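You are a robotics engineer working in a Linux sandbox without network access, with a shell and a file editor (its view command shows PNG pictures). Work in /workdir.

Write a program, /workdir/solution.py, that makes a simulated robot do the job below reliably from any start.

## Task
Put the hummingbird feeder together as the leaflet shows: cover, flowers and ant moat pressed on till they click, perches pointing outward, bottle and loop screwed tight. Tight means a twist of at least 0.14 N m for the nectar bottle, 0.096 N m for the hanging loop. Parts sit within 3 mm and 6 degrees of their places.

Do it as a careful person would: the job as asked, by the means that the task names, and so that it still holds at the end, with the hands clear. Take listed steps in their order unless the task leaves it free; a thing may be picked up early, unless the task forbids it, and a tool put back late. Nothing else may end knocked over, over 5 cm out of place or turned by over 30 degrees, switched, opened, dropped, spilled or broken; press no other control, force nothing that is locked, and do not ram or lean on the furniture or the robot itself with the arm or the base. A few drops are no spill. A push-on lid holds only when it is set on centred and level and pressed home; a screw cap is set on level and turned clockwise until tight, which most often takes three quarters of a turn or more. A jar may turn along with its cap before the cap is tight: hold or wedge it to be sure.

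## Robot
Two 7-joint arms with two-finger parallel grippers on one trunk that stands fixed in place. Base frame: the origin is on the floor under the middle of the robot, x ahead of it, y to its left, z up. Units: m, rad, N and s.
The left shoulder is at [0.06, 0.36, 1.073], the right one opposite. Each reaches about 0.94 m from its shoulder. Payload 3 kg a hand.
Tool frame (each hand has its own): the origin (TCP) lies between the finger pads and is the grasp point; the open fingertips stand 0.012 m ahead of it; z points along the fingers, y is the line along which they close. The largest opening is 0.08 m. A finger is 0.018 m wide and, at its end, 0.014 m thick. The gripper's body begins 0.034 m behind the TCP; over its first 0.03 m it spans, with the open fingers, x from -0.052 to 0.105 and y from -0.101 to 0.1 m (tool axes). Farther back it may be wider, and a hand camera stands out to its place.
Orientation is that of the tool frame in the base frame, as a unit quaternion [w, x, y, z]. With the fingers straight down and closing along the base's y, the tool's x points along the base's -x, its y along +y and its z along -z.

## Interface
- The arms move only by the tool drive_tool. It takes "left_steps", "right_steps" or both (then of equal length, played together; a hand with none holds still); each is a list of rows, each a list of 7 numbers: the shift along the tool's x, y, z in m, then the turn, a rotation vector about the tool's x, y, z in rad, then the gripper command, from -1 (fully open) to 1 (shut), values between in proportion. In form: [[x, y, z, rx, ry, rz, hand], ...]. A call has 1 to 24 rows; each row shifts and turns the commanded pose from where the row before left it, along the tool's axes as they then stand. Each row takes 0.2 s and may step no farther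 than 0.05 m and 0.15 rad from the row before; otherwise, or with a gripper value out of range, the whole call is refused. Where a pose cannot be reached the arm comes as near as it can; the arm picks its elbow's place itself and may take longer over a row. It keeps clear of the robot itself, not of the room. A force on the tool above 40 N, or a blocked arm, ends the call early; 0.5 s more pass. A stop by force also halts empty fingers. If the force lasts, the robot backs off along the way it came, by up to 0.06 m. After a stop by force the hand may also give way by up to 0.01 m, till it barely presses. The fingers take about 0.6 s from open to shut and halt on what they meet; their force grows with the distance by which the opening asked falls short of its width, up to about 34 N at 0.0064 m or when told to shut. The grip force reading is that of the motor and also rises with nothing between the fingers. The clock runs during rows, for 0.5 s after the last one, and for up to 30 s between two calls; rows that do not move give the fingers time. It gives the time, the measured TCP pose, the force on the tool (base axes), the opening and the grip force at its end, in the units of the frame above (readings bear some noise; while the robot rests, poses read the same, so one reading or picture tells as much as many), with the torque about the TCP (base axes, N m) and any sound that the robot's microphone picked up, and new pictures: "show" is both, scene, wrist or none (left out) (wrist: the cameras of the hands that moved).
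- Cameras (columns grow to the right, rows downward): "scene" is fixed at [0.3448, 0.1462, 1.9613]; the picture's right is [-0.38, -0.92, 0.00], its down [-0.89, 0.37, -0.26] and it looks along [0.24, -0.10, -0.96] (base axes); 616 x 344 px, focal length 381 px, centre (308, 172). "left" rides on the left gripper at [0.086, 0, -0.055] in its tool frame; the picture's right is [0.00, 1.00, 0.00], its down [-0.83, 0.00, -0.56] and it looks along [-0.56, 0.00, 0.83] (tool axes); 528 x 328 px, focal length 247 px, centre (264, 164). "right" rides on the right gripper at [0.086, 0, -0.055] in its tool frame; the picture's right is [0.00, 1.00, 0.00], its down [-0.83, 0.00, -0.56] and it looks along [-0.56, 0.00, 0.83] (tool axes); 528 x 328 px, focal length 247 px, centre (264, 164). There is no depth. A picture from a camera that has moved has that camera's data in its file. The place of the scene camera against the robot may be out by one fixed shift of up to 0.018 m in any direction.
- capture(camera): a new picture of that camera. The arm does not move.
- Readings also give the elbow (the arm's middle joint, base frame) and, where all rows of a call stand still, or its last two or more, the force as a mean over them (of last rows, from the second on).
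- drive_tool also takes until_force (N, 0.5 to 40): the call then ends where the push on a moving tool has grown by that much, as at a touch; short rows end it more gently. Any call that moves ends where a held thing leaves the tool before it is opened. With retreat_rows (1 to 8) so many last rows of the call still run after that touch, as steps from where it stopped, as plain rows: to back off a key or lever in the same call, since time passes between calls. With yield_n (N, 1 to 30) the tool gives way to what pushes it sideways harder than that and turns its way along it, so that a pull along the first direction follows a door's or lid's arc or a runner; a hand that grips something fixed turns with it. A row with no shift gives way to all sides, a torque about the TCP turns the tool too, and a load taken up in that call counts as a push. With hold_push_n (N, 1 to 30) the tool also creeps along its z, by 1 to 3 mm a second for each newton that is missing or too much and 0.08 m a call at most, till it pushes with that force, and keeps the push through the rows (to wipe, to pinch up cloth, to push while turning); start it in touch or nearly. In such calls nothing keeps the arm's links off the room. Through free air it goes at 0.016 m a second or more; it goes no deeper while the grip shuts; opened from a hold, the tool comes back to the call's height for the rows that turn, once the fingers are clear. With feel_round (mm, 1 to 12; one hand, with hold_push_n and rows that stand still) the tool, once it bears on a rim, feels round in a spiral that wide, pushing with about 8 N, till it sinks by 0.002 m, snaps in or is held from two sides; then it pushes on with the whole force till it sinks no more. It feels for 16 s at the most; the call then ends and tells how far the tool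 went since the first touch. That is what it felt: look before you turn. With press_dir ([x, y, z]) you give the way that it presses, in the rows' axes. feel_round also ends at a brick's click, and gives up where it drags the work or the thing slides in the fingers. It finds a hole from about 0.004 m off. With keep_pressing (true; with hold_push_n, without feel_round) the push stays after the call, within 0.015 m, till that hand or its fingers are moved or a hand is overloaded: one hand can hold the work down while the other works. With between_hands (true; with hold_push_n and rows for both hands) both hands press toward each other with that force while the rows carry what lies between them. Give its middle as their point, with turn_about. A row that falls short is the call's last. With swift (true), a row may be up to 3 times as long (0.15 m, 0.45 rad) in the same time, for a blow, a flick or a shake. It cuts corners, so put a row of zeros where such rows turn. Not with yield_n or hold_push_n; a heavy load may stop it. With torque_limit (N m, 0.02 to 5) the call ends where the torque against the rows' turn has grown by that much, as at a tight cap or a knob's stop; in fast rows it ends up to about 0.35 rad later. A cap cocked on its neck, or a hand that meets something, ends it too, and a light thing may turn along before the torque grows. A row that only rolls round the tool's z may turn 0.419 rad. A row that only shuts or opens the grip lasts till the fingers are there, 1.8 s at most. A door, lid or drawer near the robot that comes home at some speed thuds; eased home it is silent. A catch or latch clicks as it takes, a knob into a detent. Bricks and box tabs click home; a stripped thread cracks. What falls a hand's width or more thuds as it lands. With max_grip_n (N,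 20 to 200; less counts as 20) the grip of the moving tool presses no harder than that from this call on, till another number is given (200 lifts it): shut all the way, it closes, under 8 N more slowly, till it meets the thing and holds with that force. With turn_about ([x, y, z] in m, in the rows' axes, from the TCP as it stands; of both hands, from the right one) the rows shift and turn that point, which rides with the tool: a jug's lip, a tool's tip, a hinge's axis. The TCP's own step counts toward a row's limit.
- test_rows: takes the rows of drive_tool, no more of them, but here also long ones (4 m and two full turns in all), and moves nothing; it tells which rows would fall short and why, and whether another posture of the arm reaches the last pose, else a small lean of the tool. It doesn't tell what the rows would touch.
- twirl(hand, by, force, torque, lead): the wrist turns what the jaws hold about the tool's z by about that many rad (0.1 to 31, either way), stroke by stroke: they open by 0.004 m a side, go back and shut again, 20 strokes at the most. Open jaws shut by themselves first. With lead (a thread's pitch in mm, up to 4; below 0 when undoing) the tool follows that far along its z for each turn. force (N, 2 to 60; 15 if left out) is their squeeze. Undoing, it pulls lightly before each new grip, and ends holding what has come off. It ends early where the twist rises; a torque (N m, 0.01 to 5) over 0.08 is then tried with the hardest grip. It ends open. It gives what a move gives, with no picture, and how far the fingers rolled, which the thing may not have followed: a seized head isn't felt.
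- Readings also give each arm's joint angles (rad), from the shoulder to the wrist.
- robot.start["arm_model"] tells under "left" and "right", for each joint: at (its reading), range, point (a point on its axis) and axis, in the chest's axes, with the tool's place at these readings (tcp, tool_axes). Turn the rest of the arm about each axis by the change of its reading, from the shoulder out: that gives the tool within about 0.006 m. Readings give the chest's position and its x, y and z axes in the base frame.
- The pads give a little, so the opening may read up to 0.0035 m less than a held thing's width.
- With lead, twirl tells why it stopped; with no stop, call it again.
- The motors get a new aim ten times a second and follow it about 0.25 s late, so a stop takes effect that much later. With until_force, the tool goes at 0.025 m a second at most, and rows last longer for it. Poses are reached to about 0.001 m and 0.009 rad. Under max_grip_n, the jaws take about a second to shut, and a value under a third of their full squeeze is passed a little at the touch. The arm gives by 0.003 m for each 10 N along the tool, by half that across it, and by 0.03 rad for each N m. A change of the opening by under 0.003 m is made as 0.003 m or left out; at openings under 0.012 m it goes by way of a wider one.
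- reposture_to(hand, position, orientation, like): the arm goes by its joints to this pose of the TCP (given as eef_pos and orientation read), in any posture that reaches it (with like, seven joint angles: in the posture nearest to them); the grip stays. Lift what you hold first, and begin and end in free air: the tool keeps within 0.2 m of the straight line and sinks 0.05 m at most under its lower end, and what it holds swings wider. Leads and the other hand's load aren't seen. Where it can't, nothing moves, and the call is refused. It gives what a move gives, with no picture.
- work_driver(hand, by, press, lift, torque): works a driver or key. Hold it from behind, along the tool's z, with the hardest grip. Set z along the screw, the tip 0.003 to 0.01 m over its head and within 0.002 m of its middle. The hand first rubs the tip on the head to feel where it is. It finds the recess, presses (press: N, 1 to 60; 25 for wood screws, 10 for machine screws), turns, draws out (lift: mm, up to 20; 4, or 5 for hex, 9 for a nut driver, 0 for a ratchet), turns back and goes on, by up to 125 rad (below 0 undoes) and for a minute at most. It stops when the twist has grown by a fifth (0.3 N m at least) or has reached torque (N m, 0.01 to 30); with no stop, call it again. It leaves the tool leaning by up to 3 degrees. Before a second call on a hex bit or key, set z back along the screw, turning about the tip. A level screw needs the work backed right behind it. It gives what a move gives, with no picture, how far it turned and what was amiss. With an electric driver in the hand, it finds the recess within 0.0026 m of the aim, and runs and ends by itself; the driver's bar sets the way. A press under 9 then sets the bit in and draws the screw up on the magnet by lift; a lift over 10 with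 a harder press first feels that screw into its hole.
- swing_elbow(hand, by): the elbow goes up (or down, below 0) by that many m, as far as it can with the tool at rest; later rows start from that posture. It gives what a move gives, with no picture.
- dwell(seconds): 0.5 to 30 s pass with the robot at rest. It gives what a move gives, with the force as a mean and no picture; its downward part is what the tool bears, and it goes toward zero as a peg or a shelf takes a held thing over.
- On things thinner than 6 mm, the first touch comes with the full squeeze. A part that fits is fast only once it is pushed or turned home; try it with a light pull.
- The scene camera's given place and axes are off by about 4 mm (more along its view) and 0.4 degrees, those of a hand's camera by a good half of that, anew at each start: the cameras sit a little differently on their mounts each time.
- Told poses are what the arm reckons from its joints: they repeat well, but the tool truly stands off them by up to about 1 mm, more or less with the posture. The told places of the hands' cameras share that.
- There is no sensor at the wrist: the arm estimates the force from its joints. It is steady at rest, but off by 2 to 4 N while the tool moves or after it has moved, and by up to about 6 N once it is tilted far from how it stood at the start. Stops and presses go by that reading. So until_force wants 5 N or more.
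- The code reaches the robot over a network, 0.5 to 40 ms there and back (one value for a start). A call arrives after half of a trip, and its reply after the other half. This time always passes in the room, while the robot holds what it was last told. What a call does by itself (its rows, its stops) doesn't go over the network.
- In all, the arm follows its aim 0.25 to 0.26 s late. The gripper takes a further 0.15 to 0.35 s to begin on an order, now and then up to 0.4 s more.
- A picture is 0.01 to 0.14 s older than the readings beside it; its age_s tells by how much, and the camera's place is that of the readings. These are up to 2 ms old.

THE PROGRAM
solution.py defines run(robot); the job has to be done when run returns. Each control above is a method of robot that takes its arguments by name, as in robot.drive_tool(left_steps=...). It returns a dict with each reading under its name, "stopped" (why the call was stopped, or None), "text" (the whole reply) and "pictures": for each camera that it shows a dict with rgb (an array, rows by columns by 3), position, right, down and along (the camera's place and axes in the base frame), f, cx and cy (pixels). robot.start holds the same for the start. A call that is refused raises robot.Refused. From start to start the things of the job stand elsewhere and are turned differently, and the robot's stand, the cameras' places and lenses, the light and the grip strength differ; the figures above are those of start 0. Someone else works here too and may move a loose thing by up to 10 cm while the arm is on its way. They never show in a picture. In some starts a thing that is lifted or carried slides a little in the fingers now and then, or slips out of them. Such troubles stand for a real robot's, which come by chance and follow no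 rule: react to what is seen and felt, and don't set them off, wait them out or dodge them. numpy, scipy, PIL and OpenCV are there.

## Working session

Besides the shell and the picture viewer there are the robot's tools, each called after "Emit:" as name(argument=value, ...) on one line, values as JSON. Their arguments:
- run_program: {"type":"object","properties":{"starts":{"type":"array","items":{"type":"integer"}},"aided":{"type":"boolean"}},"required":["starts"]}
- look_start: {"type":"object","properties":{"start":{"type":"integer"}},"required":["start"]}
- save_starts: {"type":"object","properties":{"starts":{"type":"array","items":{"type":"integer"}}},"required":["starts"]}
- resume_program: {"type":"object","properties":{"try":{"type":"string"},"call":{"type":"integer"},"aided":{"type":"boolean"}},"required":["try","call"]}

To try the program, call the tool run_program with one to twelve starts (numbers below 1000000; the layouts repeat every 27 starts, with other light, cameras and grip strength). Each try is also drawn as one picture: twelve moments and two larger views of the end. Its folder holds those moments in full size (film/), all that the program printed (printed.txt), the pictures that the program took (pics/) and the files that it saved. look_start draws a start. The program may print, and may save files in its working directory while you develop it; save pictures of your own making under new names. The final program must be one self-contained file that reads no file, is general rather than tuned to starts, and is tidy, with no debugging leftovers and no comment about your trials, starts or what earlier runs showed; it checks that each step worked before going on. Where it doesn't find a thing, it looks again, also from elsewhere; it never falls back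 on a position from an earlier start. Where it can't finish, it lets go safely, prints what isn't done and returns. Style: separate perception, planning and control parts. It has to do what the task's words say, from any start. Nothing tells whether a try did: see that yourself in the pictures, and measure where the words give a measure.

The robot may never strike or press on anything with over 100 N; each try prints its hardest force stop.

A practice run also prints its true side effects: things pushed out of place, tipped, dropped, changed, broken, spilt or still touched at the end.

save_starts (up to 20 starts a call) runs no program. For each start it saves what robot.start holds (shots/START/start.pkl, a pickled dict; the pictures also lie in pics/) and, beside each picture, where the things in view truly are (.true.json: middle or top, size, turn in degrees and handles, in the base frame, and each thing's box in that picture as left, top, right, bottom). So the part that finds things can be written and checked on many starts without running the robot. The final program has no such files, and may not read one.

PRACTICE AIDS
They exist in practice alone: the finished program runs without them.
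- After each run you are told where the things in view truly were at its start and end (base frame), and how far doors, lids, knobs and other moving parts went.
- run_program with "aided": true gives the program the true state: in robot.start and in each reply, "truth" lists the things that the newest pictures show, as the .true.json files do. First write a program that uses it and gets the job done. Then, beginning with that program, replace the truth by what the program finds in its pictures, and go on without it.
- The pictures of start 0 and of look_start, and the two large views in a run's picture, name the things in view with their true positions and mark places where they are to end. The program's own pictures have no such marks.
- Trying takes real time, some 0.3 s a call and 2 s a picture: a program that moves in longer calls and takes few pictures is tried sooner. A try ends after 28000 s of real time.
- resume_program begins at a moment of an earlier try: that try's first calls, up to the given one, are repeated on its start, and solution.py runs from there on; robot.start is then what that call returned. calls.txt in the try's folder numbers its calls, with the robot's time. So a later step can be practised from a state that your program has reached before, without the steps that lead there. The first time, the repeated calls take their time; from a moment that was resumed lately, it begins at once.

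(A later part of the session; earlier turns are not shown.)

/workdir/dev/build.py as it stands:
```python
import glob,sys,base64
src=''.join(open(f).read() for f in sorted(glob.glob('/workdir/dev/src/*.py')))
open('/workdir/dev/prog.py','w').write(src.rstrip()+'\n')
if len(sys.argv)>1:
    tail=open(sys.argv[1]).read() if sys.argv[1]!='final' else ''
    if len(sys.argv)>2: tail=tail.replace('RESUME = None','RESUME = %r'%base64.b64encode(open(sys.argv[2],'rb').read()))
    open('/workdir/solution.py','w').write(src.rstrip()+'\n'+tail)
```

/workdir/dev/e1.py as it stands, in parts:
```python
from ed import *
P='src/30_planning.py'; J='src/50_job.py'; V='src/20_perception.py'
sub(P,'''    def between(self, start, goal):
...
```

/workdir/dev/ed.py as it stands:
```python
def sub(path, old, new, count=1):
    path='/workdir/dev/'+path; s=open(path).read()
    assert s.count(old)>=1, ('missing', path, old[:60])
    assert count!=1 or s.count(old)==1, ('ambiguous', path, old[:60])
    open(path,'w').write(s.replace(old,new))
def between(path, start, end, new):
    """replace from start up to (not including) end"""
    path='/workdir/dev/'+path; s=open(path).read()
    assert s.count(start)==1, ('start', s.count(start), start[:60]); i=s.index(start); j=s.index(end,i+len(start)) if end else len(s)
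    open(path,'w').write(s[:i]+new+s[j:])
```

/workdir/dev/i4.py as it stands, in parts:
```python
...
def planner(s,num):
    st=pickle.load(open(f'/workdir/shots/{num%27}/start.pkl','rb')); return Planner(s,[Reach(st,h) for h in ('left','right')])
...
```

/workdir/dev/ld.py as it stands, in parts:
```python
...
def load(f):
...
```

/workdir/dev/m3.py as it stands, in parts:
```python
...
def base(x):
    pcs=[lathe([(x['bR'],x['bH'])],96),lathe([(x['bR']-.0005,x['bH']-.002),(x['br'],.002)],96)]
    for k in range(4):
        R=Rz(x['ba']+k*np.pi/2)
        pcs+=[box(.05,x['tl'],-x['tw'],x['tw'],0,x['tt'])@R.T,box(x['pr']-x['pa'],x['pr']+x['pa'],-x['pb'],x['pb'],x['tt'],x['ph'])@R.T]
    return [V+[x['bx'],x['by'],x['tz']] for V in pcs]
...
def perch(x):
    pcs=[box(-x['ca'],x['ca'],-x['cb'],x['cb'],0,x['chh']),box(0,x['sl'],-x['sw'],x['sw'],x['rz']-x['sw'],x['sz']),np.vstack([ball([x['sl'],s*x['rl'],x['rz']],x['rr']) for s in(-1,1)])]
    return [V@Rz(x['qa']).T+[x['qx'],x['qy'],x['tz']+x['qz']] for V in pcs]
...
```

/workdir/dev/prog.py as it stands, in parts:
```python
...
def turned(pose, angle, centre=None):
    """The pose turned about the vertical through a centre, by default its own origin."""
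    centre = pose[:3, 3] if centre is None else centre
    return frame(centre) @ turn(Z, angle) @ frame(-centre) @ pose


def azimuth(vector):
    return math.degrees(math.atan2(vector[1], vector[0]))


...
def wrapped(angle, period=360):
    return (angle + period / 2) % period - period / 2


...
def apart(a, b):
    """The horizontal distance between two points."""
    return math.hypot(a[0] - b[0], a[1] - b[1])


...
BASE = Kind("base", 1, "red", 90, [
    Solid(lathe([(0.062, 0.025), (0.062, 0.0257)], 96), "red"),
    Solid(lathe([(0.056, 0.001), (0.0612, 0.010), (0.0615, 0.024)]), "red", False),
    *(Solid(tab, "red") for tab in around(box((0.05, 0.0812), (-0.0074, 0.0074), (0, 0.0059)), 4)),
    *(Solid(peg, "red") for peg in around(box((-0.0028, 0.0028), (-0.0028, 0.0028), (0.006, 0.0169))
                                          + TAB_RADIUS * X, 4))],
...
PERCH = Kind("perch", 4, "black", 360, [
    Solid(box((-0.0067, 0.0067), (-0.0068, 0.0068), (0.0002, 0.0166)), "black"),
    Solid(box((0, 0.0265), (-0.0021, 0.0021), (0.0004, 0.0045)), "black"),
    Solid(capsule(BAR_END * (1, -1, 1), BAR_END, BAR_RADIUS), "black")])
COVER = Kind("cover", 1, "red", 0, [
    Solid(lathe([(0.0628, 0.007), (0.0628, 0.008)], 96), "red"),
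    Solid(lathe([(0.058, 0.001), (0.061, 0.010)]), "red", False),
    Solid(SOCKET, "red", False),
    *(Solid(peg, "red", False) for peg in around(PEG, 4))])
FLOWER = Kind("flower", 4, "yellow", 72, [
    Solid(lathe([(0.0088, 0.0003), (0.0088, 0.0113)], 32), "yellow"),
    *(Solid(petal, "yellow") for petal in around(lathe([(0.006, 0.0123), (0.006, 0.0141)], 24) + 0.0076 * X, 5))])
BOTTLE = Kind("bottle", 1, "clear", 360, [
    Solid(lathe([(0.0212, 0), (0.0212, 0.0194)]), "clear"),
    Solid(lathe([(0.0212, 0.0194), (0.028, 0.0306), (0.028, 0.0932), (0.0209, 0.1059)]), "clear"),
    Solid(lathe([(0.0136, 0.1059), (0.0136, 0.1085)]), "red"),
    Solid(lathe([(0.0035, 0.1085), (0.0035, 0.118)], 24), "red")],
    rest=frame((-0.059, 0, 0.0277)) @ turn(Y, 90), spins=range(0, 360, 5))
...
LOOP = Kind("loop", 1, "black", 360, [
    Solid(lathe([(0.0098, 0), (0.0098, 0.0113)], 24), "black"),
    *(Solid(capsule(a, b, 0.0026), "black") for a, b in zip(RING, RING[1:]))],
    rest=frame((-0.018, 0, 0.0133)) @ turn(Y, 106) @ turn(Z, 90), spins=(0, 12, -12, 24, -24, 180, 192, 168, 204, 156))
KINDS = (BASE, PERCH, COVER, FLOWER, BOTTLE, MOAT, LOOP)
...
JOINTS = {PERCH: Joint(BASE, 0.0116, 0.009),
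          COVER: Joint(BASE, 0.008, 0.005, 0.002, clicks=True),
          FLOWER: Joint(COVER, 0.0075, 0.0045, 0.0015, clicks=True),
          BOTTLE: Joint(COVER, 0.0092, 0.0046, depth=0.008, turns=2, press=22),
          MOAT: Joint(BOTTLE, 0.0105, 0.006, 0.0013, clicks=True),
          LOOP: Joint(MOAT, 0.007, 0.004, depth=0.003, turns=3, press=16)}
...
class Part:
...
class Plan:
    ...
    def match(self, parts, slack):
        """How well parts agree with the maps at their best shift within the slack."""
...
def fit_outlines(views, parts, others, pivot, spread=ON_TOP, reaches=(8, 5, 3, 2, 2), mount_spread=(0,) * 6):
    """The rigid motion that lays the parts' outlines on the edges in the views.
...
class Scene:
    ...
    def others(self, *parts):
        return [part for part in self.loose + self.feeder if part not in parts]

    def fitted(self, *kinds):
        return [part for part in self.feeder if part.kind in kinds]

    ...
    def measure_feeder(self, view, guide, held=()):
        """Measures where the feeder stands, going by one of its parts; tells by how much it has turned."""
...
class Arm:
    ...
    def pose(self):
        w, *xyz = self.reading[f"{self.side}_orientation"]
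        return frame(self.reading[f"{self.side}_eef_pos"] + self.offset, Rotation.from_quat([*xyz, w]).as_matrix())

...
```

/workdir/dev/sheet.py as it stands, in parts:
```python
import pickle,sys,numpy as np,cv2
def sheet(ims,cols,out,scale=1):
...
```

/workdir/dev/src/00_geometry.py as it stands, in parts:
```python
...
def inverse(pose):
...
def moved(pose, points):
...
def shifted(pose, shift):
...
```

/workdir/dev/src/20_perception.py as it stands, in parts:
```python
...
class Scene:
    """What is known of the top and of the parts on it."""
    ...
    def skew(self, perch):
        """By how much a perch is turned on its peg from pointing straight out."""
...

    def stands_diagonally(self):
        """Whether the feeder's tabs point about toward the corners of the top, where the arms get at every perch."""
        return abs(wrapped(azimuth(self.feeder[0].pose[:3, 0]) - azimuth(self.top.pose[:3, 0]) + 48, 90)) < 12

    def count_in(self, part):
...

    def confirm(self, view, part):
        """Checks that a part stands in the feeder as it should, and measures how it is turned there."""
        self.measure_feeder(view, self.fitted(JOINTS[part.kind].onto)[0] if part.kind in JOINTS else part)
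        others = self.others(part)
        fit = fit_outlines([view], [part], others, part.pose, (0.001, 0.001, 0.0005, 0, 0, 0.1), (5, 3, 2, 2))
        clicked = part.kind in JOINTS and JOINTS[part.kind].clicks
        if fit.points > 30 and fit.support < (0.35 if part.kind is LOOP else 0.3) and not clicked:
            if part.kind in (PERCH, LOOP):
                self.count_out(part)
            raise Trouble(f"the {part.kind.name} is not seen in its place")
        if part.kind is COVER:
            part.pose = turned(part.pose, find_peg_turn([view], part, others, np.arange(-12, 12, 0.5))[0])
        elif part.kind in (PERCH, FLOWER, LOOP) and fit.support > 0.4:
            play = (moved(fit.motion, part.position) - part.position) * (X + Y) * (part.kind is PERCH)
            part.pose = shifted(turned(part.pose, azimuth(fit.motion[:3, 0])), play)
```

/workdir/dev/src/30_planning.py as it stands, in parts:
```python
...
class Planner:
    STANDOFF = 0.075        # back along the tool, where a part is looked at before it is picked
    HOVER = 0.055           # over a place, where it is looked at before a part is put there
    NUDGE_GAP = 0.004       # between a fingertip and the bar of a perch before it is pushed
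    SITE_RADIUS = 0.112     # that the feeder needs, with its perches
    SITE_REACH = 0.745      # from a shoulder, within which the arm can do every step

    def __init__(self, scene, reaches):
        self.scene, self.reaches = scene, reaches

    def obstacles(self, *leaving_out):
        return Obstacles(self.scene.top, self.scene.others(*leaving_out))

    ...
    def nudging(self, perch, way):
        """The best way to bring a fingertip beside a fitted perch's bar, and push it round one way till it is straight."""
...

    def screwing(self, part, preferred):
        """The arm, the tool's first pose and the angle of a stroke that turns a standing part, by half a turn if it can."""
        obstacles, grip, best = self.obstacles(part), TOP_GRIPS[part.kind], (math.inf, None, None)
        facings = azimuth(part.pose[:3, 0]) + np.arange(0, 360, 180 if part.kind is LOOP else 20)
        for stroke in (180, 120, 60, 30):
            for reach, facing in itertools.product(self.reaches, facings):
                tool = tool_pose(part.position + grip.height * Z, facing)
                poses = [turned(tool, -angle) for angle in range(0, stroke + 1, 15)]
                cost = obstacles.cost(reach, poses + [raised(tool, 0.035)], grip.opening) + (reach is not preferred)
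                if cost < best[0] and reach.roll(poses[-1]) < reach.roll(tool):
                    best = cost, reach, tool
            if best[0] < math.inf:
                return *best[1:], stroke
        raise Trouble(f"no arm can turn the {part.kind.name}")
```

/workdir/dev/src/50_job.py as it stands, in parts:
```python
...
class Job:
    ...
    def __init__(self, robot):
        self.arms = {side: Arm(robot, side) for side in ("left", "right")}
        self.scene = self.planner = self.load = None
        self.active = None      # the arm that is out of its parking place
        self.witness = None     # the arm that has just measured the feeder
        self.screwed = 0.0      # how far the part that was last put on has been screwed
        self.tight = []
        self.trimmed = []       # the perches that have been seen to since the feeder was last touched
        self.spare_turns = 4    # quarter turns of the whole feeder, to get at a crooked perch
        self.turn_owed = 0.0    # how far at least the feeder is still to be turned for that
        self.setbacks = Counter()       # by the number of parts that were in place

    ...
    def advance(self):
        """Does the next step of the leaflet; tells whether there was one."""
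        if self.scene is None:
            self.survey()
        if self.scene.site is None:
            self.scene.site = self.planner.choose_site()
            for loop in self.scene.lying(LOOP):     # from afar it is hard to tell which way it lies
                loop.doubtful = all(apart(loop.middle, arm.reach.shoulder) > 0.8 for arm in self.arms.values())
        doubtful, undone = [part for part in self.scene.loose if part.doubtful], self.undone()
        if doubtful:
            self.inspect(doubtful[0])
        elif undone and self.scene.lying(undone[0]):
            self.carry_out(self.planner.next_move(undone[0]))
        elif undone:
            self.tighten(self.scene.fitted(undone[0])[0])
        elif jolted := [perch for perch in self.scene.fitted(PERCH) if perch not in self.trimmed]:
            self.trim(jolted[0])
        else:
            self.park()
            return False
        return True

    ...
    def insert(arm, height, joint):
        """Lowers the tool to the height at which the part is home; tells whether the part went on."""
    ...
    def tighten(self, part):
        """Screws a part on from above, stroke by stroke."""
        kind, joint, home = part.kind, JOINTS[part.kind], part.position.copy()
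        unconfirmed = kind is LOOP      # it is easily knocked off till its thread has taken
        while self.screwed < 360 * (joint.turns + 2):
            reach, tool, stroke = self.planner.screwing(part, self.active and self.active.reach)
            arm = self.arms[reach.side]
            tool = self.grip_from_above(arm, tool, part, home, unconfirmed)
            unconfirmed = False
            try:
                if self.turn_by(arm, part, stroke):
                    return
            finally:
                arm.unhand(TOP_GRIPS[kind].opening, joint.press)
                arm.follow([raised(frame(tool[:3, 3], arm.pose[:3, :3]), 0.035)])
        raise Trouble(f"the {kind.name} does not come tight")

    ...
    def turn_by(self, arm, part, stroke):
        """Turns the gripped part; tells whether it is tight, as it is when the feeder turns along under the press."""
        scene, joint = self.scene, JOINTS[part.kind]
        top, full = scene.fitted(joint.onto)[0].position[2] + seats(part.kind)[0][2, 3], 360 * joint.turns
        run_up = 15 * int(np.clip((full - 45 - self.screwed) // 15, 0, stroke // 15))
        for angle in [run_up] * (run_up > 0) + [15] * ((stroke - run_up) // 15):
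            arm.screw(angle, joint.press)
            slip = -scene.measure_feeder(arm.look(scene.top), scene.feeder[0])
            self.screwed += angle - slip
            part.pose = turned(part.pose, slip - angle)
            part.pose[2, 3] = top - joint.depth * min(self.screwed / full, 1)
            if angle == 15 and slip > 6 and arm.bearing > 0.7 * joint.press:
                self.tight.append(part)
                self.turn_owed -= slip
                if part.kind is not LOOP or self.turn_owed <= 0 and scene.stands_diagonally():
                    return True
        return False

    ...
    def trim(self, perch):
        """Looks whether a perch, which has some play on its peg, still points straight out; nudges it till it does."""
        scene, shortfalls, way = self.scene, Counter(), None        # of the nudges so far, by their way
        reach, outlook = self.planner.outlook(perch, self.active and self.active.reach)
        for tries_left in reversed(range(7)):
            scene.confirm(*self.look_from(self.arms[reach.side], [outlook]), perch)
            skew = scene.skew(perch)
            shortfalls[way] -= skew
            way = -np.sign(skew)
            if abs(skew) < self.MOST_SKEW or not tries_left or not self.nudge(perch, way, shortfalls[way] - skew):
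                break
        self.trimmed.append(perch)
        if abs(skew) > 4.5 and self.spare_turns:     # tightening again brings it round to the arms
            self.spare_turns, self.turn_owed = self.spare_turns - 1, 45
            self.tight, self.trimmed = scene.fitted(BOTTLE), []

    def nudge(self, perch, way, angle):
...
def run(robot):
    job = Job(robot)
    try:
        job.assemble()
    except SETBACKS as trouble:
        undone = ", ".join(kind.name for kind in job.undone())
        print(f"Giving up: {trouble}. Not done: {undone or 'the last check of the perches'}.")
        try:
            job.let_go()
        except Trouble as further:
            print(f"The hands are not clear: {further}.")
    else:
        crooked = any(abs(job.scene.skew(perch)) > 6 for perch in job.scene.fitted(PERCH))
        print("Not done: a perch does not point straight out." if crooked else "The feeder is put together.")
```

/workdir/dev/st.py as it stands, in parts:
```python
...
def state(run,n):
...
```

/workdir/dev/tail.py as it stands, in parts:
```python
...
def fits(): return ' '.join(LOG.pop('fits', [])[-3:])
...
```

```bash
cd /workdir/dev; cat > trimtest.py <<'EOF'
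from ld import *
import re,os,sys
rows=[]
for d in (['../runs/047_start107']+sorted(glob.glob('../runs/04[34]_start*')))[int(sys.argv[1])::2]:
    pos=None; calls=[]
    for l in open(d+'/log.txt'):
        m=re.match(r'\[(\d+)\] TRIM \[([^\]]*)\]',l)
        if m: pos=np.array(m.group(2).split(),float); first=True
        m=re.match(r'\[(\d+)\]  feeder base',l)
        if 'screw' in l or 'SETBACK' in l: pos=None
        if m and pos is not None and first: calls.append((int(m.group(1)),pos)); first=False
    for n,pos in calls[:14]:
        f=f'{d}/d{n:04d}_feeder.pkl'
        if not os.path.exists(f): continue
        (s,v,g,*_),T=load(f)
        p=min(s.fitted(PERCH),key=lambda p:apart(p.position,pos)); s.measure_feeder(v,g); base=s.feeder[0]
        tb=[t for t in T if 'base' in t['name']]; tp=[t for t in T if 'perch' in t['name']]
        if not tb or not tp: continue
        tp=min(tp,key=lambda t:apart(np.array(t['centre']),p.middle))
        e0=wrapped(azimuth(base.pose[:3,0])-tb[0]['yaw'],90)
        fb=fit_outlines([v],[base],s.others(base),base.pose,(0.001,0.001,0,0,0,0.05),(5,3,2,2))
        e1=e0+azimuth(fb.motion[:3,0])
        out=[]
        for a in (0,8,-8):
            q=Part(PERCH,turned(p.pose,a)); fit=fit_outlines([v],[q],s.others(p),q.pose,(0.001,0.001,0.0005,0,0,0.1),(5,3,2,2))
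            out.append((fit.support,wrapped(azimuth((fit.motion@q.pose)[:3,0])-tp['yaw'],360)))
        print(os.path.basename(d),n,'%.1f %.1f %.2f %d'%(e0,e1,fb.support,fb.points),' '.join('%.2f %.1f'%o for o in out),flush=True)
EOF
(OMP_NUM_THREADS=1 timeout 560 python trimtest.py 0 > s0.txt 2>&1 &  OMP_NUM_THREADS=1 timeout 560 python trimtest.py 1 > s1.txt 2>&1; wait); grep 047 s0.txt; tail -2 s1.txt; python - <<'EOF'
import numpy as np
A=np.array([l.split()[2:] for f in ('s0.txt','s1.txt') for l in open(f) if l.startswith('04')],float); print(len(A))
for n,c in (('group',0),('base only',1),('perch single',5)): print(n,'mean %.2f sd %.2f max %.1f'%(A[:,c].mean(),A[:,c].std(),abs(A[:,c]).max()))
best=A[:,[4,6,8]].argmax(1); e=A[np.arange(len(A)),5+2*best]; print('perch multi mean %.2f sd %.2f max %.1f'%(e.mean(),e.std(),abs(e).max()),'min support',np.sort(A[:,[4,6,8]].max(1))[:4])
for n,b in (('group',A[:,0]),('base only',A[:,1]),('avg',A[:,:2].mean(1))): print('skew err',n,'mean %.2f sd %.2f max %.1f'%((e-b).mean(),(e-b).std(),abs(e-b).max()))
EOF
```

```text
047_start107 640 0.5 0.0 0.86 22 0.74 -0.5 0.75 -0.3 0.74 -0.7
047_start107 644 0.6 -0.7 0.82 22 0.73 -0.7 0.73 -0.6 0.73 -0.8
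047_start107 647 0.4 -0.0 1.00 13 0.83 0.0 0.83 0.2 0.83 -0.1
047_start107 650 0.6 0.2 0.56 16 0.73 -0.8 0.69 -0.5 0.71 -1.2
047_start107 685 -3.0 -0.6 0.85 20 0.47 -1.0 0.45 0.5 0.21 -11.9
047_start107 701 -2.0 0.6 0.89 27 0.74 0.0 0.74 0.1 0.18 -7.7
047_start107 717 -2.2 -2.2 0.00 0 0.74 -0.2 0.73 -0.1 0.74 -0.4
047_start107 720 -2.2 0.3 0.53 34 0.36 -2.9 0.37 -1.0 0.23 -11.5
047_start107 723 -2.0 0.3 0.81 26 0.72 -0.2 0.69 -0.0 0.71 -0.3
047_start107 784 -2.3 -2.3 0.00 0 0.78 -0.1 0.79 0.0 0.79 -0.2
047_start107 788 -2.4 -0.1 0.94 16 0.81 -0.5 0.81 -0.4 0.81 -0.7
047_start107 791 -2.3 -2.3 0.00 11 0.42 -1.7 0.44 -0.8 0.24 -15.0
047_start107 825 -4.7 -4.7 0.00 33 0.21 -9.2 0.41 -0.9 0.21 -17.4
044_start79 671 -1.1 -0.3 0.92 13 0.83 0.7 0.82 1.0 0.83 0.4
044_start79 673 -1.3 -0.8 0.82 40 0.63 0.1 0.63 0.4 0.63 -0.1
191
group mean -1.02 sd 0.86 max 4.7
base only mean -0.17 sd 0.68 max 4.7
perch single mean -0.09 sd 2.76 max 36.3
perch multi mean -0.03 sd 2.67 max 36.3 min support [0.14 0.37 0.41 0.44]
skew err group mean 0.99 sd 2.80 max 35.7
skew err base only mean 0.14 sd 2.78 max 36.8
skew err avg mean 0.56 sd 2.77 max 36.2
```

```bash
cd /workdir/dev; python - <<'EOF'
import numpy as np
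L=[l for f in ('s0.txt','s1.txt') for l in open(f) if l.startswith('04')]
A=np.array([l.split()[2:] for l in L],float)
best=A[:,[4,6,8]].argmax(1); e=A[np.arange(len(A)),5+2*best]
for l,x in zip(L,e):
    if abs(x)>2: print(l.strip())
ok=abs(e)<10
for lo,hi in ((0,8),(8,15),(15,25),(25,200)):
    for slo,shi in ((0,.5),(.5,1.1)):
        m=(A[:,3]>=lo)&(A[:,3]<hi)&(A[:,2]>=slo)&(A[:,2]<shi)
        if m.any(): print(lo,hi,slo,m.sum(),'group %.2f+-%.2f base %.2f+-%.2f max %.1f'%(A[m,0].mean(),A[m,0].std(),A[m,1].mean(),A[m,1].std(),abs(A[m,1]).max()))
print('perch',e[ok].mean(),e[ok].std())
EOF
grep -n "TRIM\|nudge\|trimmed" ../runs/043_start39/log.txt ../runs/043_start31/log.txt | cut -d: -f3 | cut -c1-60 | paste - - - | head -40; sed -n '/^def outline/,/^def find_edges/p' src/20_perception.py; sed -n 118,135p src/10_parts.py
```

```text
043_start42 903 -0.6 0.5 0.71 24 0.14 -36.3 0.11 -32.3 0.09 -43.3
0 8 0 11 group -1.46+-0.69 base -1.34+-0.83 max 3.0
0 8 0.5 5 group -1.30+-0.22 base -0.80+-0.28 max 1.3
8 15 0 5 group -1.76+-0.78 base -1.12+-0.82 max 2.3
8 15 0.5 14 group -0.90+-0.69 base -0.12+-0.36 max 0.7
15 25 0 2 group -1.10+-0.20 base -0.75+-0.25 max 1.0
15 25 0.5 46 group -1.12+-0.91 base -0.04+-0.40 max 0.9
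25 200 0 1 group -4.70+-0.00 base -4.70+-0.00 max 4.7
25 200 0.5 107 group -0.86+-0.79 base 0.01+-0.44 max 1.2
perch 0.16157894736842107 0.44632727145111495
[880] TRIM [ 0.692 -0.173  0.89 ] skew -0.9	[893]   nudge True -3.8 right 0.08	[896]  trimmed skew -1.0
[896] TRIM [ 0.795 -0.154  0.89 ] skew -0.5	[899]   nudge False -5.5 right 0.08	[899]  trimmed skew 5.5
[912] TRIM [ 0.702 -0.165  0.89 ] skew -1.0	[915]  trimmed skew 0.4	[915] TRIM [ 0.804 -0.161  0.89 ] skew 5.5
[917]   nudge False -4.9 right 0.08	[917]  trimmed skew 4.9	[672] TRIM [0.645 0.04  0.892] skew -0.2
[685]   nudge True -5.1 right 0.08	[696]   nudge True 3.4 left 0.001	[711]   nudge True 5.1 left 0.001
[714]  trimmed skew -2.4	[714] TRIM [0.751 0.047 0.892] skew 1.2	[728]   nudge True -4.2 left 0.08
[732]  trimmed skew -1.5	[732] TRIM [0.645 0.038 0.892] skew -2.4	[746]   nudge True 2.9 left 0.001
[759]   nudge True 5.3 left 0.001	[762]  trimmed skew -1.3	[762] TRIM [0.749 0.048 0.892] skew -1.5
[765]  trimmed skew -1.5	[765] TRIM [ 0.655 -0.064  0.892] skew 0.5	[778]   nudge True -6.6 right 0.001
[781]  trimmed skew 0.5	[781] TRIM [0.644 0.038 0.892] skew -1.3	[803] TRIM [0.662 0.046 0.892] skew -1.3
[805]  trimmed skew 0.6	[805] TRIM [0.756 0.088 0.892] skew -1.5	[808]  trimmed skew 0.3
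[808] TRIM [ 0.799 -0.006  0.892] skew -1.4	[810]   nudge False -6.8 left 0.08	[810]  trimmed skew 6.8
[826] TRIM [0.675 0.067 0.892] skew 0.6	[841]   nudge True -4.1 right 0.04	[846]  trimmed skew 0.8
[846] TRIM [0.777 0.073 0.892] skew 0.3	[856]   nudge True -2.7 left 0.08	[859]  trimmed skew -0.9
[859] TRIM [0.673 0.066 0.892] skew 0.8	[861]  trimmed skew 0.7	[861] TRIM [ 0.683 -0.038  0.892] skew 0.5
[863]  trimmed skew 2.0	[863] TRIM [ 0.785 -0.031  0.892] skew 6.8	[877]   nudge True -8.1 right 0.08
[880]  trimmed skew -1.2	[880] TRIM [0.673 0.066 0.892] skew 0.7	[882]  trimmed skew 0.1
[882] TRIM [0.777 0.074 0.892] skew -0.9	[885]  trimmed skew -0.8	[885] TRIM [ 0.682 -0.037  0.892] skew 2.0
[888]  trimmed skew 2.3		
def outline(view, solids):
    """Samples of the sharp outlines that no other of the solids covers: points, pixels, normals, colours."""
    samples, normals, offsets, starts = [], [], [], [0]
    for index, solid in enumerate(solids):
        pixels = view.project(solid.points)
        order = cv2.convexHull(pixels.astype(np.float32), returnPoints=False)[:, 0]
        corners, points = pixels[order], solid.points[order]
        sides = np.roll(corners, -1, axis=0) - corners
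        lengths = np.maximum(np.linalg.norm(sides, axis=1), 1e-9)
        outward = sides[:, ::-1] * (1, -1) / lengths[:, None]
        normals.append(outward)
        offsets.append((corners * outward).sum(axis=1))
        starts.append(starts[-1] + len(corners))
        if solid.sharp:
            ends = np.cumsum(lengths)
            along = np.arange(0.7, ends[-1], max(1.5, ends[-1] / 300))
            k = np.searchsorted(ends, along)
            share = (1 - (ends[k] - along) / lengths[k])[:, None]
            samples.append((points[k] + (np.roll(points, -1, axis=0) - points)[k] * share, outward[k],
                            np.full(len(k), index)))
    points, outward, owner = (np.concatenate(column) for column in zip(*samples))
    pixels = view.project(points)
    free = view.shows(pixels, 3)
    for gap in (0.2, 2.0):
        outside = np.maximum.reduceat((pixels + gap * outward) @ np.vstack(normals).T - np.concatenate(offsets),
                                      starts[:-1], axis=1) > 0
        outside[np.arange(len(owner)), owner] = True
        free &= outside.all(axis=1)
    return points[free], pixels[free], outward[free]


def clutter(view, others, colour):
    """For each pixel the height up to which an outline of this colour cannot be trusted there."""
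    heights = np.zeros(view.rgb.shape[:2], np.float32)
    solids = [(np.inf if solid.colour == colour else solid.points[:, 2].max(), solid.points)
              for part in others for solid in part.solids()]
    for height, points in sorted(solids, key=lambda item: item[0]):
        if len(corners := np.round(view.silhouette(points)).astype(np.int32)):
            cv2.fillConvexPoly(heights, cv2.convexHull(corners), min(float(height), 9.0))
    return np.where(view.finger_mask, 9.0, cv2.dilate(heights, disc(2)))


def find_edges(view, colour, pixels, outward, reach):
def seats(kind):
    """The poses at which a part may be put on, in the frame of the part it sits on."""
    if kind is PERCH:
        return [turn(Z, angle) @ frame((TAB_RADIUS, 0, 0.006)) for angle in range(0, 360, 90)]
    if kind is COVER:       # a little anticlockwise, as it gives way when the bottle is tightened
        return [frame(0.022 * Z) @ turn(Z, angle + 1.5) for angle in range(0, 360, 90)]
    if kind is FLOWER:
        return [frame(polar(PEG_RADIUS, angle) + 0.0095 * Z) @ turn(Z, petal)
                for angle in range(0, 360, 90) for petal in range(0, 360, 72)]
    height = {BOTTLE: 0.018, MOAT: 0.1075, LOOP: 0.029}[kind]
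    return [frame(height * Z) @ turn(Z, angle) for angle in range(0, 360, 15)]


class Part:
    def __init__(self, kind, pose, doubtful=False):
        self.kind, self.pose = kind, pose
        self.doubtful = doubtful    # whether it may have fallen since it was last seen from close by
        self.askew = False          # whether it lies on the wrong side, or on another part
```

```bash
cd /workdir/dev; rm -rf src_bak10; cp -r src src_bak10; sed -n '/^def turned/,/^def /p;/^def wrapped/,/^def /p;/^def backed/,/^def /p' src/00_geometry.py; sed -n 1,30p src/00_geometry.py; python - <<'EOF'
from ed import sub
# ---- perception
sub('src/20_perception.py','''    def stands_diagonally(self):
        """Whether the feeder's tabs point about toward the corners of the top, where the arms get at every perch."""
        return abs(wrapped(azimuth(self.feeder[0].pose[:3, 0]) - azimuth(self.top.pose[:3, 0]) + 48, 90)) < 12
''','''    def worst_skew(self):
        return max(abs(self.skew(perch)) for perch in self.fitted(PERCH))
''')
sub('src/20_perception.py','''    def confirm(self, view, part):
        """Checks that a part stands in the feeder as it should, and measures how it is turned there."""
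        self.measure_feeder(view, self.fitted(JOINTS[part.kind].onto)[0] if part.kind in JOINTS else part)
        others = self.others(part)
        fit = fit_outlines([view], [part], others, part.pose, (0.001, 0.001, 0.0005, 0, 0, 0.1), (5, 3, 2, 2))
''','''    def measure_tabs(self, view):
        """Measures the turn of the base by itself, as the cover slips on it while the feeder is turned from above."""
        base = self.feeder[0]
        fit = fit_outlines([view], [base], self.others(base), base.pose, (0.001, 0.001, 0, 0, 0, 0.05), (5, 3, 2, 2))
        if fit.points >= 10 and fit.support > 0.5:
            motion = turned(base.pose, azimuth(fit.motion[:3, 0])) @ inverse(base.pose)
            for part in self.fitted(BASE, PERCH):
                part.pose = motion @ part.pose

    def confirm(self, view, part):
        """Checks that a part stands in the feeder as it should, and measures how it is turned there."""
        self.measure_feeder(view, self.fitted(JOINTS[part.kind].onto)[0] if part.kind in JOINTS else part)
        others, spins = self.others(part), (0,)
        if part.kind is PERCH and self.fitted(COVER):       # it may have swung on its peg since it was put on
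            self.measure_tabs(view)
            spins = (0, 8, -8)
        guesses = [Part(part.kind, turned(part.pose, spin)) for spin in spins]
        fit, part.pose = max(((fit_outlines([view], [guess], others, part.pose, (0.001, 0.001, 0.0005, 0, 0, 0.1), (5, 3, 2, 2)),
                               guess.pose) for guess in guesses), key=lambda item: item[0].support)
''')
EOF
sed -n '/    def confirm/,$p' src/20_perception.py
```

```text
def turned(pose, angle, centre=None):
    """The pose turned about the vertical through a centre, by default its own origin."""
    centre = pose[:3, 3] if centre is None else centre
    return frame(centre) @ turn(Z, angle) @ frame(-centre) @ pose


def azimuth(vector):
def wrapped(angle, period=360):
    return (angle + period / 2) % period - period / 2


def unit(vector):
"""Puts the hummingbird feeder together in the order of its leaflet.

Perception  finds the top, the leaflet and the parts in the hand cameras' pictures.
Planning    chooses grasps, places and ways that the arms reach and that touch nothing else.
Control     moves the arms, picks, presses and screws, and checks every step.

Lengths are in metres and angles in degrees. A pose is a 4 x 4 matrix.
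"""
import contextlib
import itertools
import math
from collections import Counter, namedtuple
from functools import cache, cached_property

import cv2
import numpy as np
from scipy.spatial import ConvexHull, KDTree
from scipy.spatial.transform import Rotation

# ======================================================================================
# Geometry
# ======================================================================================

X, Y, Z = np.eye(3)


def frame(position=(0, 0, 0), axes=np.eye(3)):
    pose = np.eye(4)
    pose[:3, :3], pose[:3, 3] = axes, position
    return pose
    def confirm(self, view, part):
        """Checks that a part stands in the feeder as it should, and measures how it is turned there."""
        self.measure_feeder(view, self.fitted(JOINTS[part.kind].onto)[0] if part.kind in JOINTS else part)
        others, spins = self.others(part), (0,)
        if part.kind is PERCH and self.fitted(COVER):       # it may have swung on its peg since it was put on
            self.measure_tabs(view)
            spins = (0, 8, -8)
        guesses = [Part(part.kind, turned(part.pose, spin)) for spin in spins]
        fit, part.pose = max(((fit_outlines([view], [guess], others, part.pose, (0.001, 0.001, 0.0005, 0, 0, 0.1), (5, 3, 2, 2)),
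                               guess.pose) for guess in guesses), key=lambda item: item[0].support)
        clicked = part.kind in JOINTS and JOINTS[part.kind].clicks
        if fit.points > 30 and fit.support < (0.35 if part.kind is LOOP else 0.3) and not clicked:
            if part.kind in (PERCH, LOOP):
                self.count_out(part)
            raise Trouble(f"the {part.kind.name} is not seen in its place")
        if part.kind is COVER:
            part.pose = turned(part.pose, find_peg_turn([view], part, others, np.arange(-12, 12, 0.5))[0])
        elif part.kind in (PERCH, FLOWER, LOOP) and fit.support > 0.4:
            play = (moved(fit.motion, part.position) - part.position) * (X + Y) * (part.kind is PERCH)
            part.pose = shifted(turned(part.pose, azimuth(fit.motion[:3, 0])), play)
```

```bash
cd /workdir/dev; python - <<'EOF'
from ed import sub
sub('src/20_perception.py','''        guesses = [Part(part.kind, turned(part.pose, spin)) for spin in spins]
        fit, part.pose = max(((fit_outlines([view], [guess], others, part.pose, (0.001, 0.001, 0.0005, 0, 0, 0.1), (5, 3, 2, 2)),
                               guess.pose) for guess in guesses), key=lambda item: item[0].support)
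''','''        fits = {spin: fit_outlines([view], [Part(part.kind, turned(part.pose, spin))], others, part.pose,
                                   (0.001, 0.001, 0.0005, 0, 0, 0.1), (5, 3, 2, 2)) for spin in spins}
        spin, fit = max(fits.items(), key=lambda item: item[1].support)
''')
sub('src/20_perception.py','''        elif part.kind in (PERCH, FLOWER, LOOP) and fit.support > 0.4:
            play = (moved(fit.motion, part.position) - part.position) * (X + Y) * (part.kind is PERCH)
            part.pose = shifted(turned(part.pose, azimuth(fit.motion[:3, 0])), play)''','''        elif part.kind in (PERCH, FLOWER, LOOP) and fit.support > 0.35:
            play = (moved(fit.motion, part.position) - part.position) * (X + Y) * (part.kind is PERCH)
            part.pose = shifted(turned(part.pose, spin + azimuth(fit.motion[:3, 0])), play)''')

# ---- planning
sub('src/30_planning.py','''    def screwing(self, part, preferred):''','''    def handy_turn(self):
        """How far to turn the whole feeder on, so that the arms get at each perch that may be crooked by then."""
        scene, blind = self.scene, np.zeros((4, 9))     # for each perch and each further 10 degrees
        perches = sorted(scene.fitted(PERCH), key=lambda perch: -azimuth(perch.position - scene.site))
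        for k in range(9):
            future = Scene(scene.top)
            future.feeder = [Part(part.kind, turned(part.pose, -10 * k, scene.site)) for part in perches + scene.others(*perches)]
            future.feeder.sort(key=lambda part: KINDS.index(part.kind))
            for perch in future.fitted(PERCH):
                perch.pose = turned(perch.pose, 6 - future.skew(perch))
            blind[:, k] = [Planner(future, self.reaches).nudging(perch, -1).cost == math.inf for perch in future.fitted(PERCH)]
        blind = gaussian_filter1d(blind.ravel(), 0.6, mode="wrap")      # a turn does not end exactly as planned

        def risk(angle):
            return 0.001 * angle + sum(blind[(9 * k + angle // 10) % 36] * expit((abs(scene.skew(perch) + self.LAG * angle) - 3.5) / 1.5)
                                       for k, perch in enumerate(perches))

        return min(range(10, 140, 10), key=risk)

    def screwing(self, part, preferred):''')
EOF
python - <<'EOF'
import re
p='/workdir/dev/src/30_planning.py'; s=open(p).read()
a=s.index('    def handy_turn(self):'); b=s.index('    def screwing(self, part, preferred):')
s=s[:a]+'''    def blind_spots(self, angle):
        """For each perch, whether no arm could nudge it back once the feeder had turned on by an angle."""
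        scene = Scene(self.scene.top)
        scene.feeder = [Part(part.kind, turned(part.pose, -angle, self.scene.site)) for part in self.scene.feeder]
        for perch in scene.fitted(PERCH):
            perch.pose = turned(perch.pose, 6 - scene.skew(perch))
        return [Planner(scene, self.reaches).nudging(perch, -1).cost == math.inf for perch in scene.fitted(PERCH)]

    def handy_turn(self):
        """How far to turn the whole feeder on, so that the arms get at each perch that may be crooked by then."""
        perches = self.scene.fitted(PERCH)
        bearings = np.array([azimuth(perch.position - self.scene.site) for perch in perches])
        skews = np.array([self.scene.skew(perch) for perch in perches])
        tried = np.concatenate([bearings - angle for angle in range(0, 90, 10)])
        blind = np.concatenate([self.blind_spots(angle) for angle in range(0, 90, 10)])

        def risk(angle):
            nearness = np.exp(-(wrapped(bearings[:, None] - angle - tried) / 8) ** 2)     # a turn ends only about as planned
            crooked = expit((np.abs(skews + self.LAG * angle) - 3.5) / 1.5)
            return crooked @ (nearness @ blind / nearness.sum(axis=1)) + 0.0005 * angle

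        return min(range(10, 135, 5), key=risk)

'''+s[b:]
s=s.replace('''    SITE_RADIUS = 0.112 ''','''    LAG = 0.07              # the share of a turn of the feeder by which its perches stay behind on their pegs
    SITE_RADIUS = 0.112 ''')
open(p,'w').write(s)
from sys import path; path.insert(0,'/workdir/dev')
from ed import sub
sub('/workdir/dev/src/00_geometry.py','from scipy.spatial.transform import Rotation\n','from scipy.spatial.transform import Rotation\nfrom scipy.special import expit\n')
J='/workdir/dev/src/50_job.py'
sub(J,'''        self.spare_turns = 4    # quarter turns of the whole feeder, to get at a crooked perch
        self.turn_owed = 0.0    # how far at least the feeder is still to be turned for that
''','''        self.spare_turns = 4    # of the whole feeder, to get at a crooked perch
        self.turn_owed = 0.0    # how far the feeder is still to be turned along with the tight loop
''')
sub(J,'''            self.trim(jolted[0])
        else:''','''            self.trim(jolted[0])
        elif self.scene.worst_skew() > 4.5 and self.spare_turns:     # tightening again brings it round to the arms
            self.spare_turns, self.tight, self.trimmed = self.spare_turns - 1, self.scene.fitted(BOTTLE), []
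        else:''')
sub(J,'''        self.trimmed.append(perch)
        if abs(skew) > 4.5 and self.spare_turns:     # tightening again brings it round to the arms
            self.spare_turns, self.turn_owed = self.spare_turns - 1, 45
            self.tight, self.trimmed = scene.fitted(BOTTLE), []
''','''        self.trimmed.append(perch)
''')
sub(J,'''        unconfirmed = kind is LOOP      # it is easily knocked off till its thread has taken
''','''        unconfirmed = kind is LOOP      # it is easily knocked off till its thread has taken
        self.turn_owed = self.planner.handy_turn() if kind is LOOP else 0
''')
sub(J,'''            self.screwed += angle - slip
''','''            self.screwed, self.turn_owed = self.screwed + angle - slip, self.turn_owed - slip
''')
sub(J,'''                self.turn_owed -= slip
                if part.kind is not LOOP or self.turn_owed <= 0 and scene.stands_diagonally():
                    return True
''','''                if self.turn_owed < slip / 2:
                    return True
''')
sub(J,'''        crooked = any(abs(job.scene.skew(perch)) > 6 for perch in job.scene.fitted(PERCH))
        print("Not done: a perch does not point straight out." if crooked else "The feeder is put together.")''','''        crooked = job.scene.worst_skew() > 6
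        print("Not done: a perch does not point straight out." if crooked else "The feeder is put together.")''')
EOF
python build.py; cat > ht.py <<'EOF'
from st import *
for run,n in (('047_start107',522),('047_start107',650),('043_start39',899),('043_start30',None),('043_start42',None)):
    if n is None: n=max(int(f[-8:-4]) for f in glob.glob(f'../runs/{run}/s*.pkl'))
    s,pl=state(run,n); t=time.time(); a=pl.handy_turn(); st=(azimuth(s.feeder[0].pose[:3,0])-azimuth(s.top.pose[:3,0]))%90
    print(run,n,'skews',[round(float(s.skew(p)),1) for p in s.fitted(PERCH)],'stance %.0f turn %d -> %.0f'%(st,a,(st-a)%90),'%.0fs'%(time.time()-t),flush=True)
EOF
(OMP_NUM_THREADS=1 timeout 900 python ht.py > ht.txt 2>&1 &) ; cat > trimtest2.py <<'EOF'
from ld import *
import re,os,sys
E=[]
for d in (['../runs/047_start107']+sorted(glob.glob('../runs/04[34]_start*'))):
    pos=None; calls=[]
    for l in open(d+'/log.txt'):
        m=re.match(r'\[(\d+)\] TRIM \[([^\]]*)\]',l)
        if m: pos=np.array(m.group(2).split(),float); first=True
        m=re.match(r'\[(\d+)\]  feeder base',l)
        if 'screw' in l or 'SETBACK' in l: pos=None
        if m and pos is not None and first: calls.append((int(m.group(1)),pos)); first=False
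    for n,pos in calls[:14]:
        f=f'{d}/d{n:04d}_feeder.pkl'
        if not os.path.exists(f): continue
        (s,v,g,*_),T=load(f)
        p=min(s.fitted(PERCH),key=lambda p:apart(p.position,pos))
        tb=[t for t in T if 'base' in t['name']]; tp=[t for t in T if 'perch' in t['name']]
        if not tb or not tp: continue
        tp=min(tp,key=lambda t:apart(np.array(t['centre']),p.middle))
        try: s.confirm(v,p)
        except Trouble as e: print(d,n,e); continue
        e=s.skew(p)-wrapped(tp['yaw']-tb[0]['yaw'],90); E.append(e)
        if abs(e)>1.8: print(d,n,'skew %.1f err %.1f'%(s.skew(p),e))
print(len(E),np.mean(E),np.std(E))
EOF
OMP_NUM_THREADS=1 timeout 500 python trimtest2.py; grep -n "^\[90[0-9]\]" ../runs/043_start42/log.txt | cut -c1-140; cat ht.txt
```

```text
../runs/047_start107 717 skew -1.0 err 2.0
../runs/047_start107 784 skew -0.6 err 2.4
../runs/047_start107 825 skew 11.7 err 3.7
../runs/043_start30 687 skew -0.9 err 2.1
../runs/043_start31 808 skew 0.5 err 2.5
../runs/043_start31 863 skew 2.0 err 2.0
../runs/043_start31 867 skew 8.3 err 3.3
../runs/043_start39 917 skew 2.2 err -2.8
../runs/043_start42 903 the perch is not seen in its place
../runs/044_start68 716 skew 2.9 err 2.9
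190 0.23529021554422666 0.8453288242224007
275:[901]  feeder base turn 0.3 [ 0.6487 -0.0048  0.89  ] err [0.7 1.2 4.8] yaw -0.1 tilt 0/0 0.78/380
276:[901]  confirm err [-0.1  1.3  5.3] yaw 1.0 tilt 0/0 rel 1.2 0.83/122
277:[901]  trimmed skew 1.2
278:[901] TRIM [ 0.709 -0.051  0.896] skew -3.4
279:[903]  feeder base turn -0.4 [ 0.6484 -0.0053  0.89  ] err [0.4 0.7 4.8] yaw -0.6 tilt 0/0 0.60/249
280:[903]   ! confirm the perch is not seen in its place 0.14/124
281:[903]   ! trim the perch is not seen in its place 
282:[903]   ! advance the perch is not seen in its place 
283:[903] SETBACK the perch is not seen in its placeTraceback (most recent call last):
  File "<stdin>", line 33, in <module>
  File "/workdir/dev/ed.py", line 2, in sub
    path='/workdir/dev/'+path; s=open(path).read()
                                 ~~~~^^^^^^
FileNotFoundError: [Errno 2] No such file or directory: '/workdir/dev//workdir/dev/src/00_geometry.py'
```

```bash
cd /workdir/dev; pkill -f ht.py; python - <<'EOF'
from ed import sub
sub('src/00_geometry.py','from scipy.spatial.transform import Rotation\n','from scipy.spatial.transform import Rotation\nfrom scipy.special import expit\n')
J='src/50_job.py'
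sub(J,'''        self.spare_turns = 4    # quarter turns of the whole feeder, to get at a crooked perch
        self.turn_owed = 0.0    # how far at least the feeder is still to be turned for that
''','''        self.spare_turns = 4    # of the whole feeder, to get at a crooked perch
        self.turn_owed = 0.0    # how far the feeder is still to be turned along with the tight loop
''')
sub(J,'''            self.trim(jolted[0])
        else:''','''            self.trim(jolted[0])
        elif self.scene.worst_skew() > 4.5 and self.spare_turns:     # tightening again brings it round to the arms
            self.spare_turns, self.tight, self.trimmed = self.spare_turns - 1, self.scene.fitted(BOTTLE), []
        else:''')
sub(J,'''        self.trimmed.append(perch)
        if abs(skew) > 4.5 and self.spare_turns:     # tightening again brings it round to the arms
            self.spare_turns, self.turn_owed = self.spare_turns - 1, 45
            self.tight, self.trimmed = scene.fitted(BOTTLE), []
''','''        self.trimmed.append(perch)
''')
sub(J,'''        unconfirmed = kind is LOOP      # it is easily knocked off till its thread has taken
''','''        unconfirmed = kind is LOOP      # it is easily knocked off till its thread has taken
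        self.turn_owed = self.planner.handy_turn() if kind is LOOP else 0
''')
sub(J,'''            self.screwed += angle - slip
''','''            self.screwed, self.turn_owed = self.screwed + angle - slip, self.turn_owed - slip
''')
sub(J,'''                self.turn_owed -= slip
                if part.kind is not LOOP or self.turn_owed <= 0 and scene.stands_diagonally():
                    return True
''','''                if part.kind is not LOOP or self.turn_owed < slip / 2:
                    return True
''')
sub(J,'''        crooked = any(abs(job.scene.skew(perch)) > 6 for perch in job.scene.fitted(PERCH))
        print("Not done: a perch does not point straight out." if crooked else "The feeder is put together.")''','''        crooked = job.scene.worst_skew() > 6
        print("Not done: a perch does not point straight out." if crooked else "The feeder is put together.")''')
EOF
python build.py; (OMP_NUM_THREADS=1 timeout 1200 python ht.py > ht.txt 2>&1 &); sed -n '255,300p' ../runs/043_start42/log.txt | cut -c1-150; tail -3 ../runs/043_start42/log.txt | cut -c1-150
```

```text
[872]  trimmed skew 1.0
[872] TRIM [0.693 0.054 0.896] skew 0.9
[876]  feeder base turn 0.2 [ 0.6484 -0.0044  0.89  ] err [0.4 1.6 4.8] yaw -0.2 tilt 0/0 0.74/371
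[876]  confirm err [0.6 1.6 5.3] yaw 1.5 tilt 0/0 rel 1.7 0.83/122
[876]  trimmed skew 1.7
[876] TRIM [0.59  0.04  0.896] skew 0.3
[879]  feeder base turn -0.4 [ 0.6467 -0.0038  0.89  ] err [-1.3  2.2  4.8] yaw -0.6 tilt 0/0 0.68/302
[879]  confirm err [-0.8  1.9  5.3] yaw -0.4 tilt 0/0 rel 3.3 0.92/137
[881]    call swing_elbow left [ 0.2 -0.7 -0.3  2.4 -0.2  1.3  0. ]
[884]  feeder base turn 0.8 [ 0.6484 -0.0056  0.89  ] err [0.4 0.4 4.8] yaw 0.2 tilt 0/0 0.73/209
[884]  confirm err [-0.   0.3  5.3] yaw -0.8 tilt 0/0 rel 2.1 0.86/146
[891]   nudge True -3.3 left 0.08
[895]  feeder base turn -1.0 [ 0.647  -0.0044  0.89  ] err [-1.   1.6  4.8] yaw -0.8 tilt 0/0 0.67/313
[895]  confirm err [-0.4  1.2  5.3] yaw -0.3 tilt 0/0 rel -1.5 0.99/134
[895]  trimmed skew -1.5
[895] TRIM [ 0.603 -0.063  0.896] skew 1.0
[897]  feeder base turn 0.4 [ 0.6476 -0.0044  0.89  ] err [-0.4  1.6  4.8] yaw -0.4 tilt 0/0 0.64/453
[897]  confirm err [-0.3  0.9  5.3] yaw -0.4 tilt 0/0 rel 1.0 0.71/159
[897]  trimmed skew 1.0
[897] TRIM [0.692 0.054 0.896] skew 1.7
[901]  feeder base turn 0.3 [ 0.6487 -0.0048  0.89  ] err [0.7 1.2 4.8] yaw -0.1 tilt 0/0 0.78/380
[901]  confirm err [-0.1  1.3  5.3] yaw 1.0 tilt 0/0 rel 1.2 0.83/122
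[901]  trimmed skew 1.2
[901] TRIM [ 0.709 -0.051  0.896] skew -3.4
[903]  feeder base turn -0.4 [ 0.6484 -0.0053  0.89  ] err [0.4 0.7 4.8] yaw -0.6 tilt 0/0 0.60/249
[903]   ! confirm the perch is not seen in its place 0.14/124
[903]   ! trim the perch is not seen in its place 
[903]   ! advance the perch is not seen in its place 
[903] SETBACK the perch is not seen in its place
[924]  stock top 0.890 per[ 0.75 -0.01] 
[936]  inspect perch 6 askew False fitted False [ 0.746 -0.01   0.896] lean 0 err [0.  0.8 5.3] yaw 0.4 tilt 0/0 0.94/582 0.94/582 0.45/604
[936] MOVE right perch lay cost 3.1 [ 0.746 -0.01 ] -> [ 0.736 -0.07 ] pitch 20 t2241
[938]  measure perch err [-0.2  1.   5.3] yaw 0.7 tilt 0/0 0.92/169
[943]   press 6 0.4 False
[943]   slide from [ 0.7083 -0.048   0.9213] True
[944]   slid to [ 0.709  -0.108   0.9208] [-0.1, 3.7, 7.3]
[960]  inspect perch 6 askew False fitted False [ 0.747 -0.07   0.896] lean 0 err [-0.2  1.   5.3] yaw -0.5 tilt 0/0 0.97/684 0.64/683 0.64/685
[960]   ! advance no arm can get the perch to its place 
[960] SETBACK no arm can get the perch to its place
[966]    call swing_elbow left [ 0.3 -0.7 -0.3  2.4 -0.2  1.4  0.1]
[983]  stock top 0.890 per[ 0.75 -0.07] 
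[983]   ! advance no arm can get the perch to its place 
[983] SETBACK no arm can get the perch to its place
[987]    call swing_elbow left [ 0.3 -0.7 -0.3  2.4 -0.2  1.4  0.1]
[1004]  stock top 0.890 per[ 0.75 -0.07] 
[1004]   ! advance no arm can get the perch to its place 
[1194] SETBACK no arm can get the perch to its place
[1194]   ! recover no arm can get the perch to its place 
[1194] GAVE UP no arm can get the perch to its place
```

```bash
cd /workdir/dev; cat > tabtest.py <<'EOF'
from ld import *
import re,os,sys
E=[]
for d in (['../runs/047_start107']+sorted(glob.glob('../runs/04[34]_start*'))):
    L=open(d+'/log.txt').read().split('\n'); calls=[]
    for a,l in zip(L,L[1:]):
        m=re.match(r'\[(\d+)\]  feeder base turn (\S+)',l)
        if m and 'screw' in a and float(m.group(2))<-6: calls.append(int(m.group(1)))
    for n in (calls[::3] if '107' in d else calls[:1]+calls[-1:]):
        f=f'{d}/d{n:04d}_feeder.pkl'
        if not os.path.exists(f): continue
        (s,v,g,*_),T=load(f); tb=[t for t in T if 'base' in t['name']]
        if not tb: continue
        s.measure_feeder(v,g); base=s.feeder[0]; e0=wrapped(azimuth(base.pose[:3,0])-tb[0]['yaw'],90)
        s.measure_tabs(v); e1=wrapped(azimuth(base.pose[:3,0])-tb[0]['yaw'],90); E.append((e0,e1))
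        if '107' in d or abs(e1)>1.3: print(d,n,'%.1f %.1f'%(e0,e1))
E=np.array(E); print(len(E),(abs(E[:,0]-E[:,1])>1e-6).sum(),E.mean(0),E.std(0))
EOF
OMP_NUM_THREADS=1 timeout 500 python tabtest.py; cat ht.txt
```

```text
../runs/047_start107 465 1.2 -0.3
../runs/047_start107 661 0.7 0.7
../runs/047_start107 667 -0.8 0.2
../runs/047_start107 673 -2.3 -0.2
../runs/047_start107 679 -2.8 0.0
../runs/047_start107 806 -3.3 -3.3
../runs/047_start107 812 -3.7 0.3
../runs/047_start107 818 -5.3 -0.9
../runs/043_start31 496 -1.9 -1.9
../runs/043_start32 679 -1.8 -1.8
../runs/043_start40 685 -1.5 -1.5
../runs/043_start50 558 -1.5 -1.5
../runs/044_start68 650 -1.8 -1.8
56 36 [-0.91411201 -0.26532662] [1.09530725 0.80560064]
```

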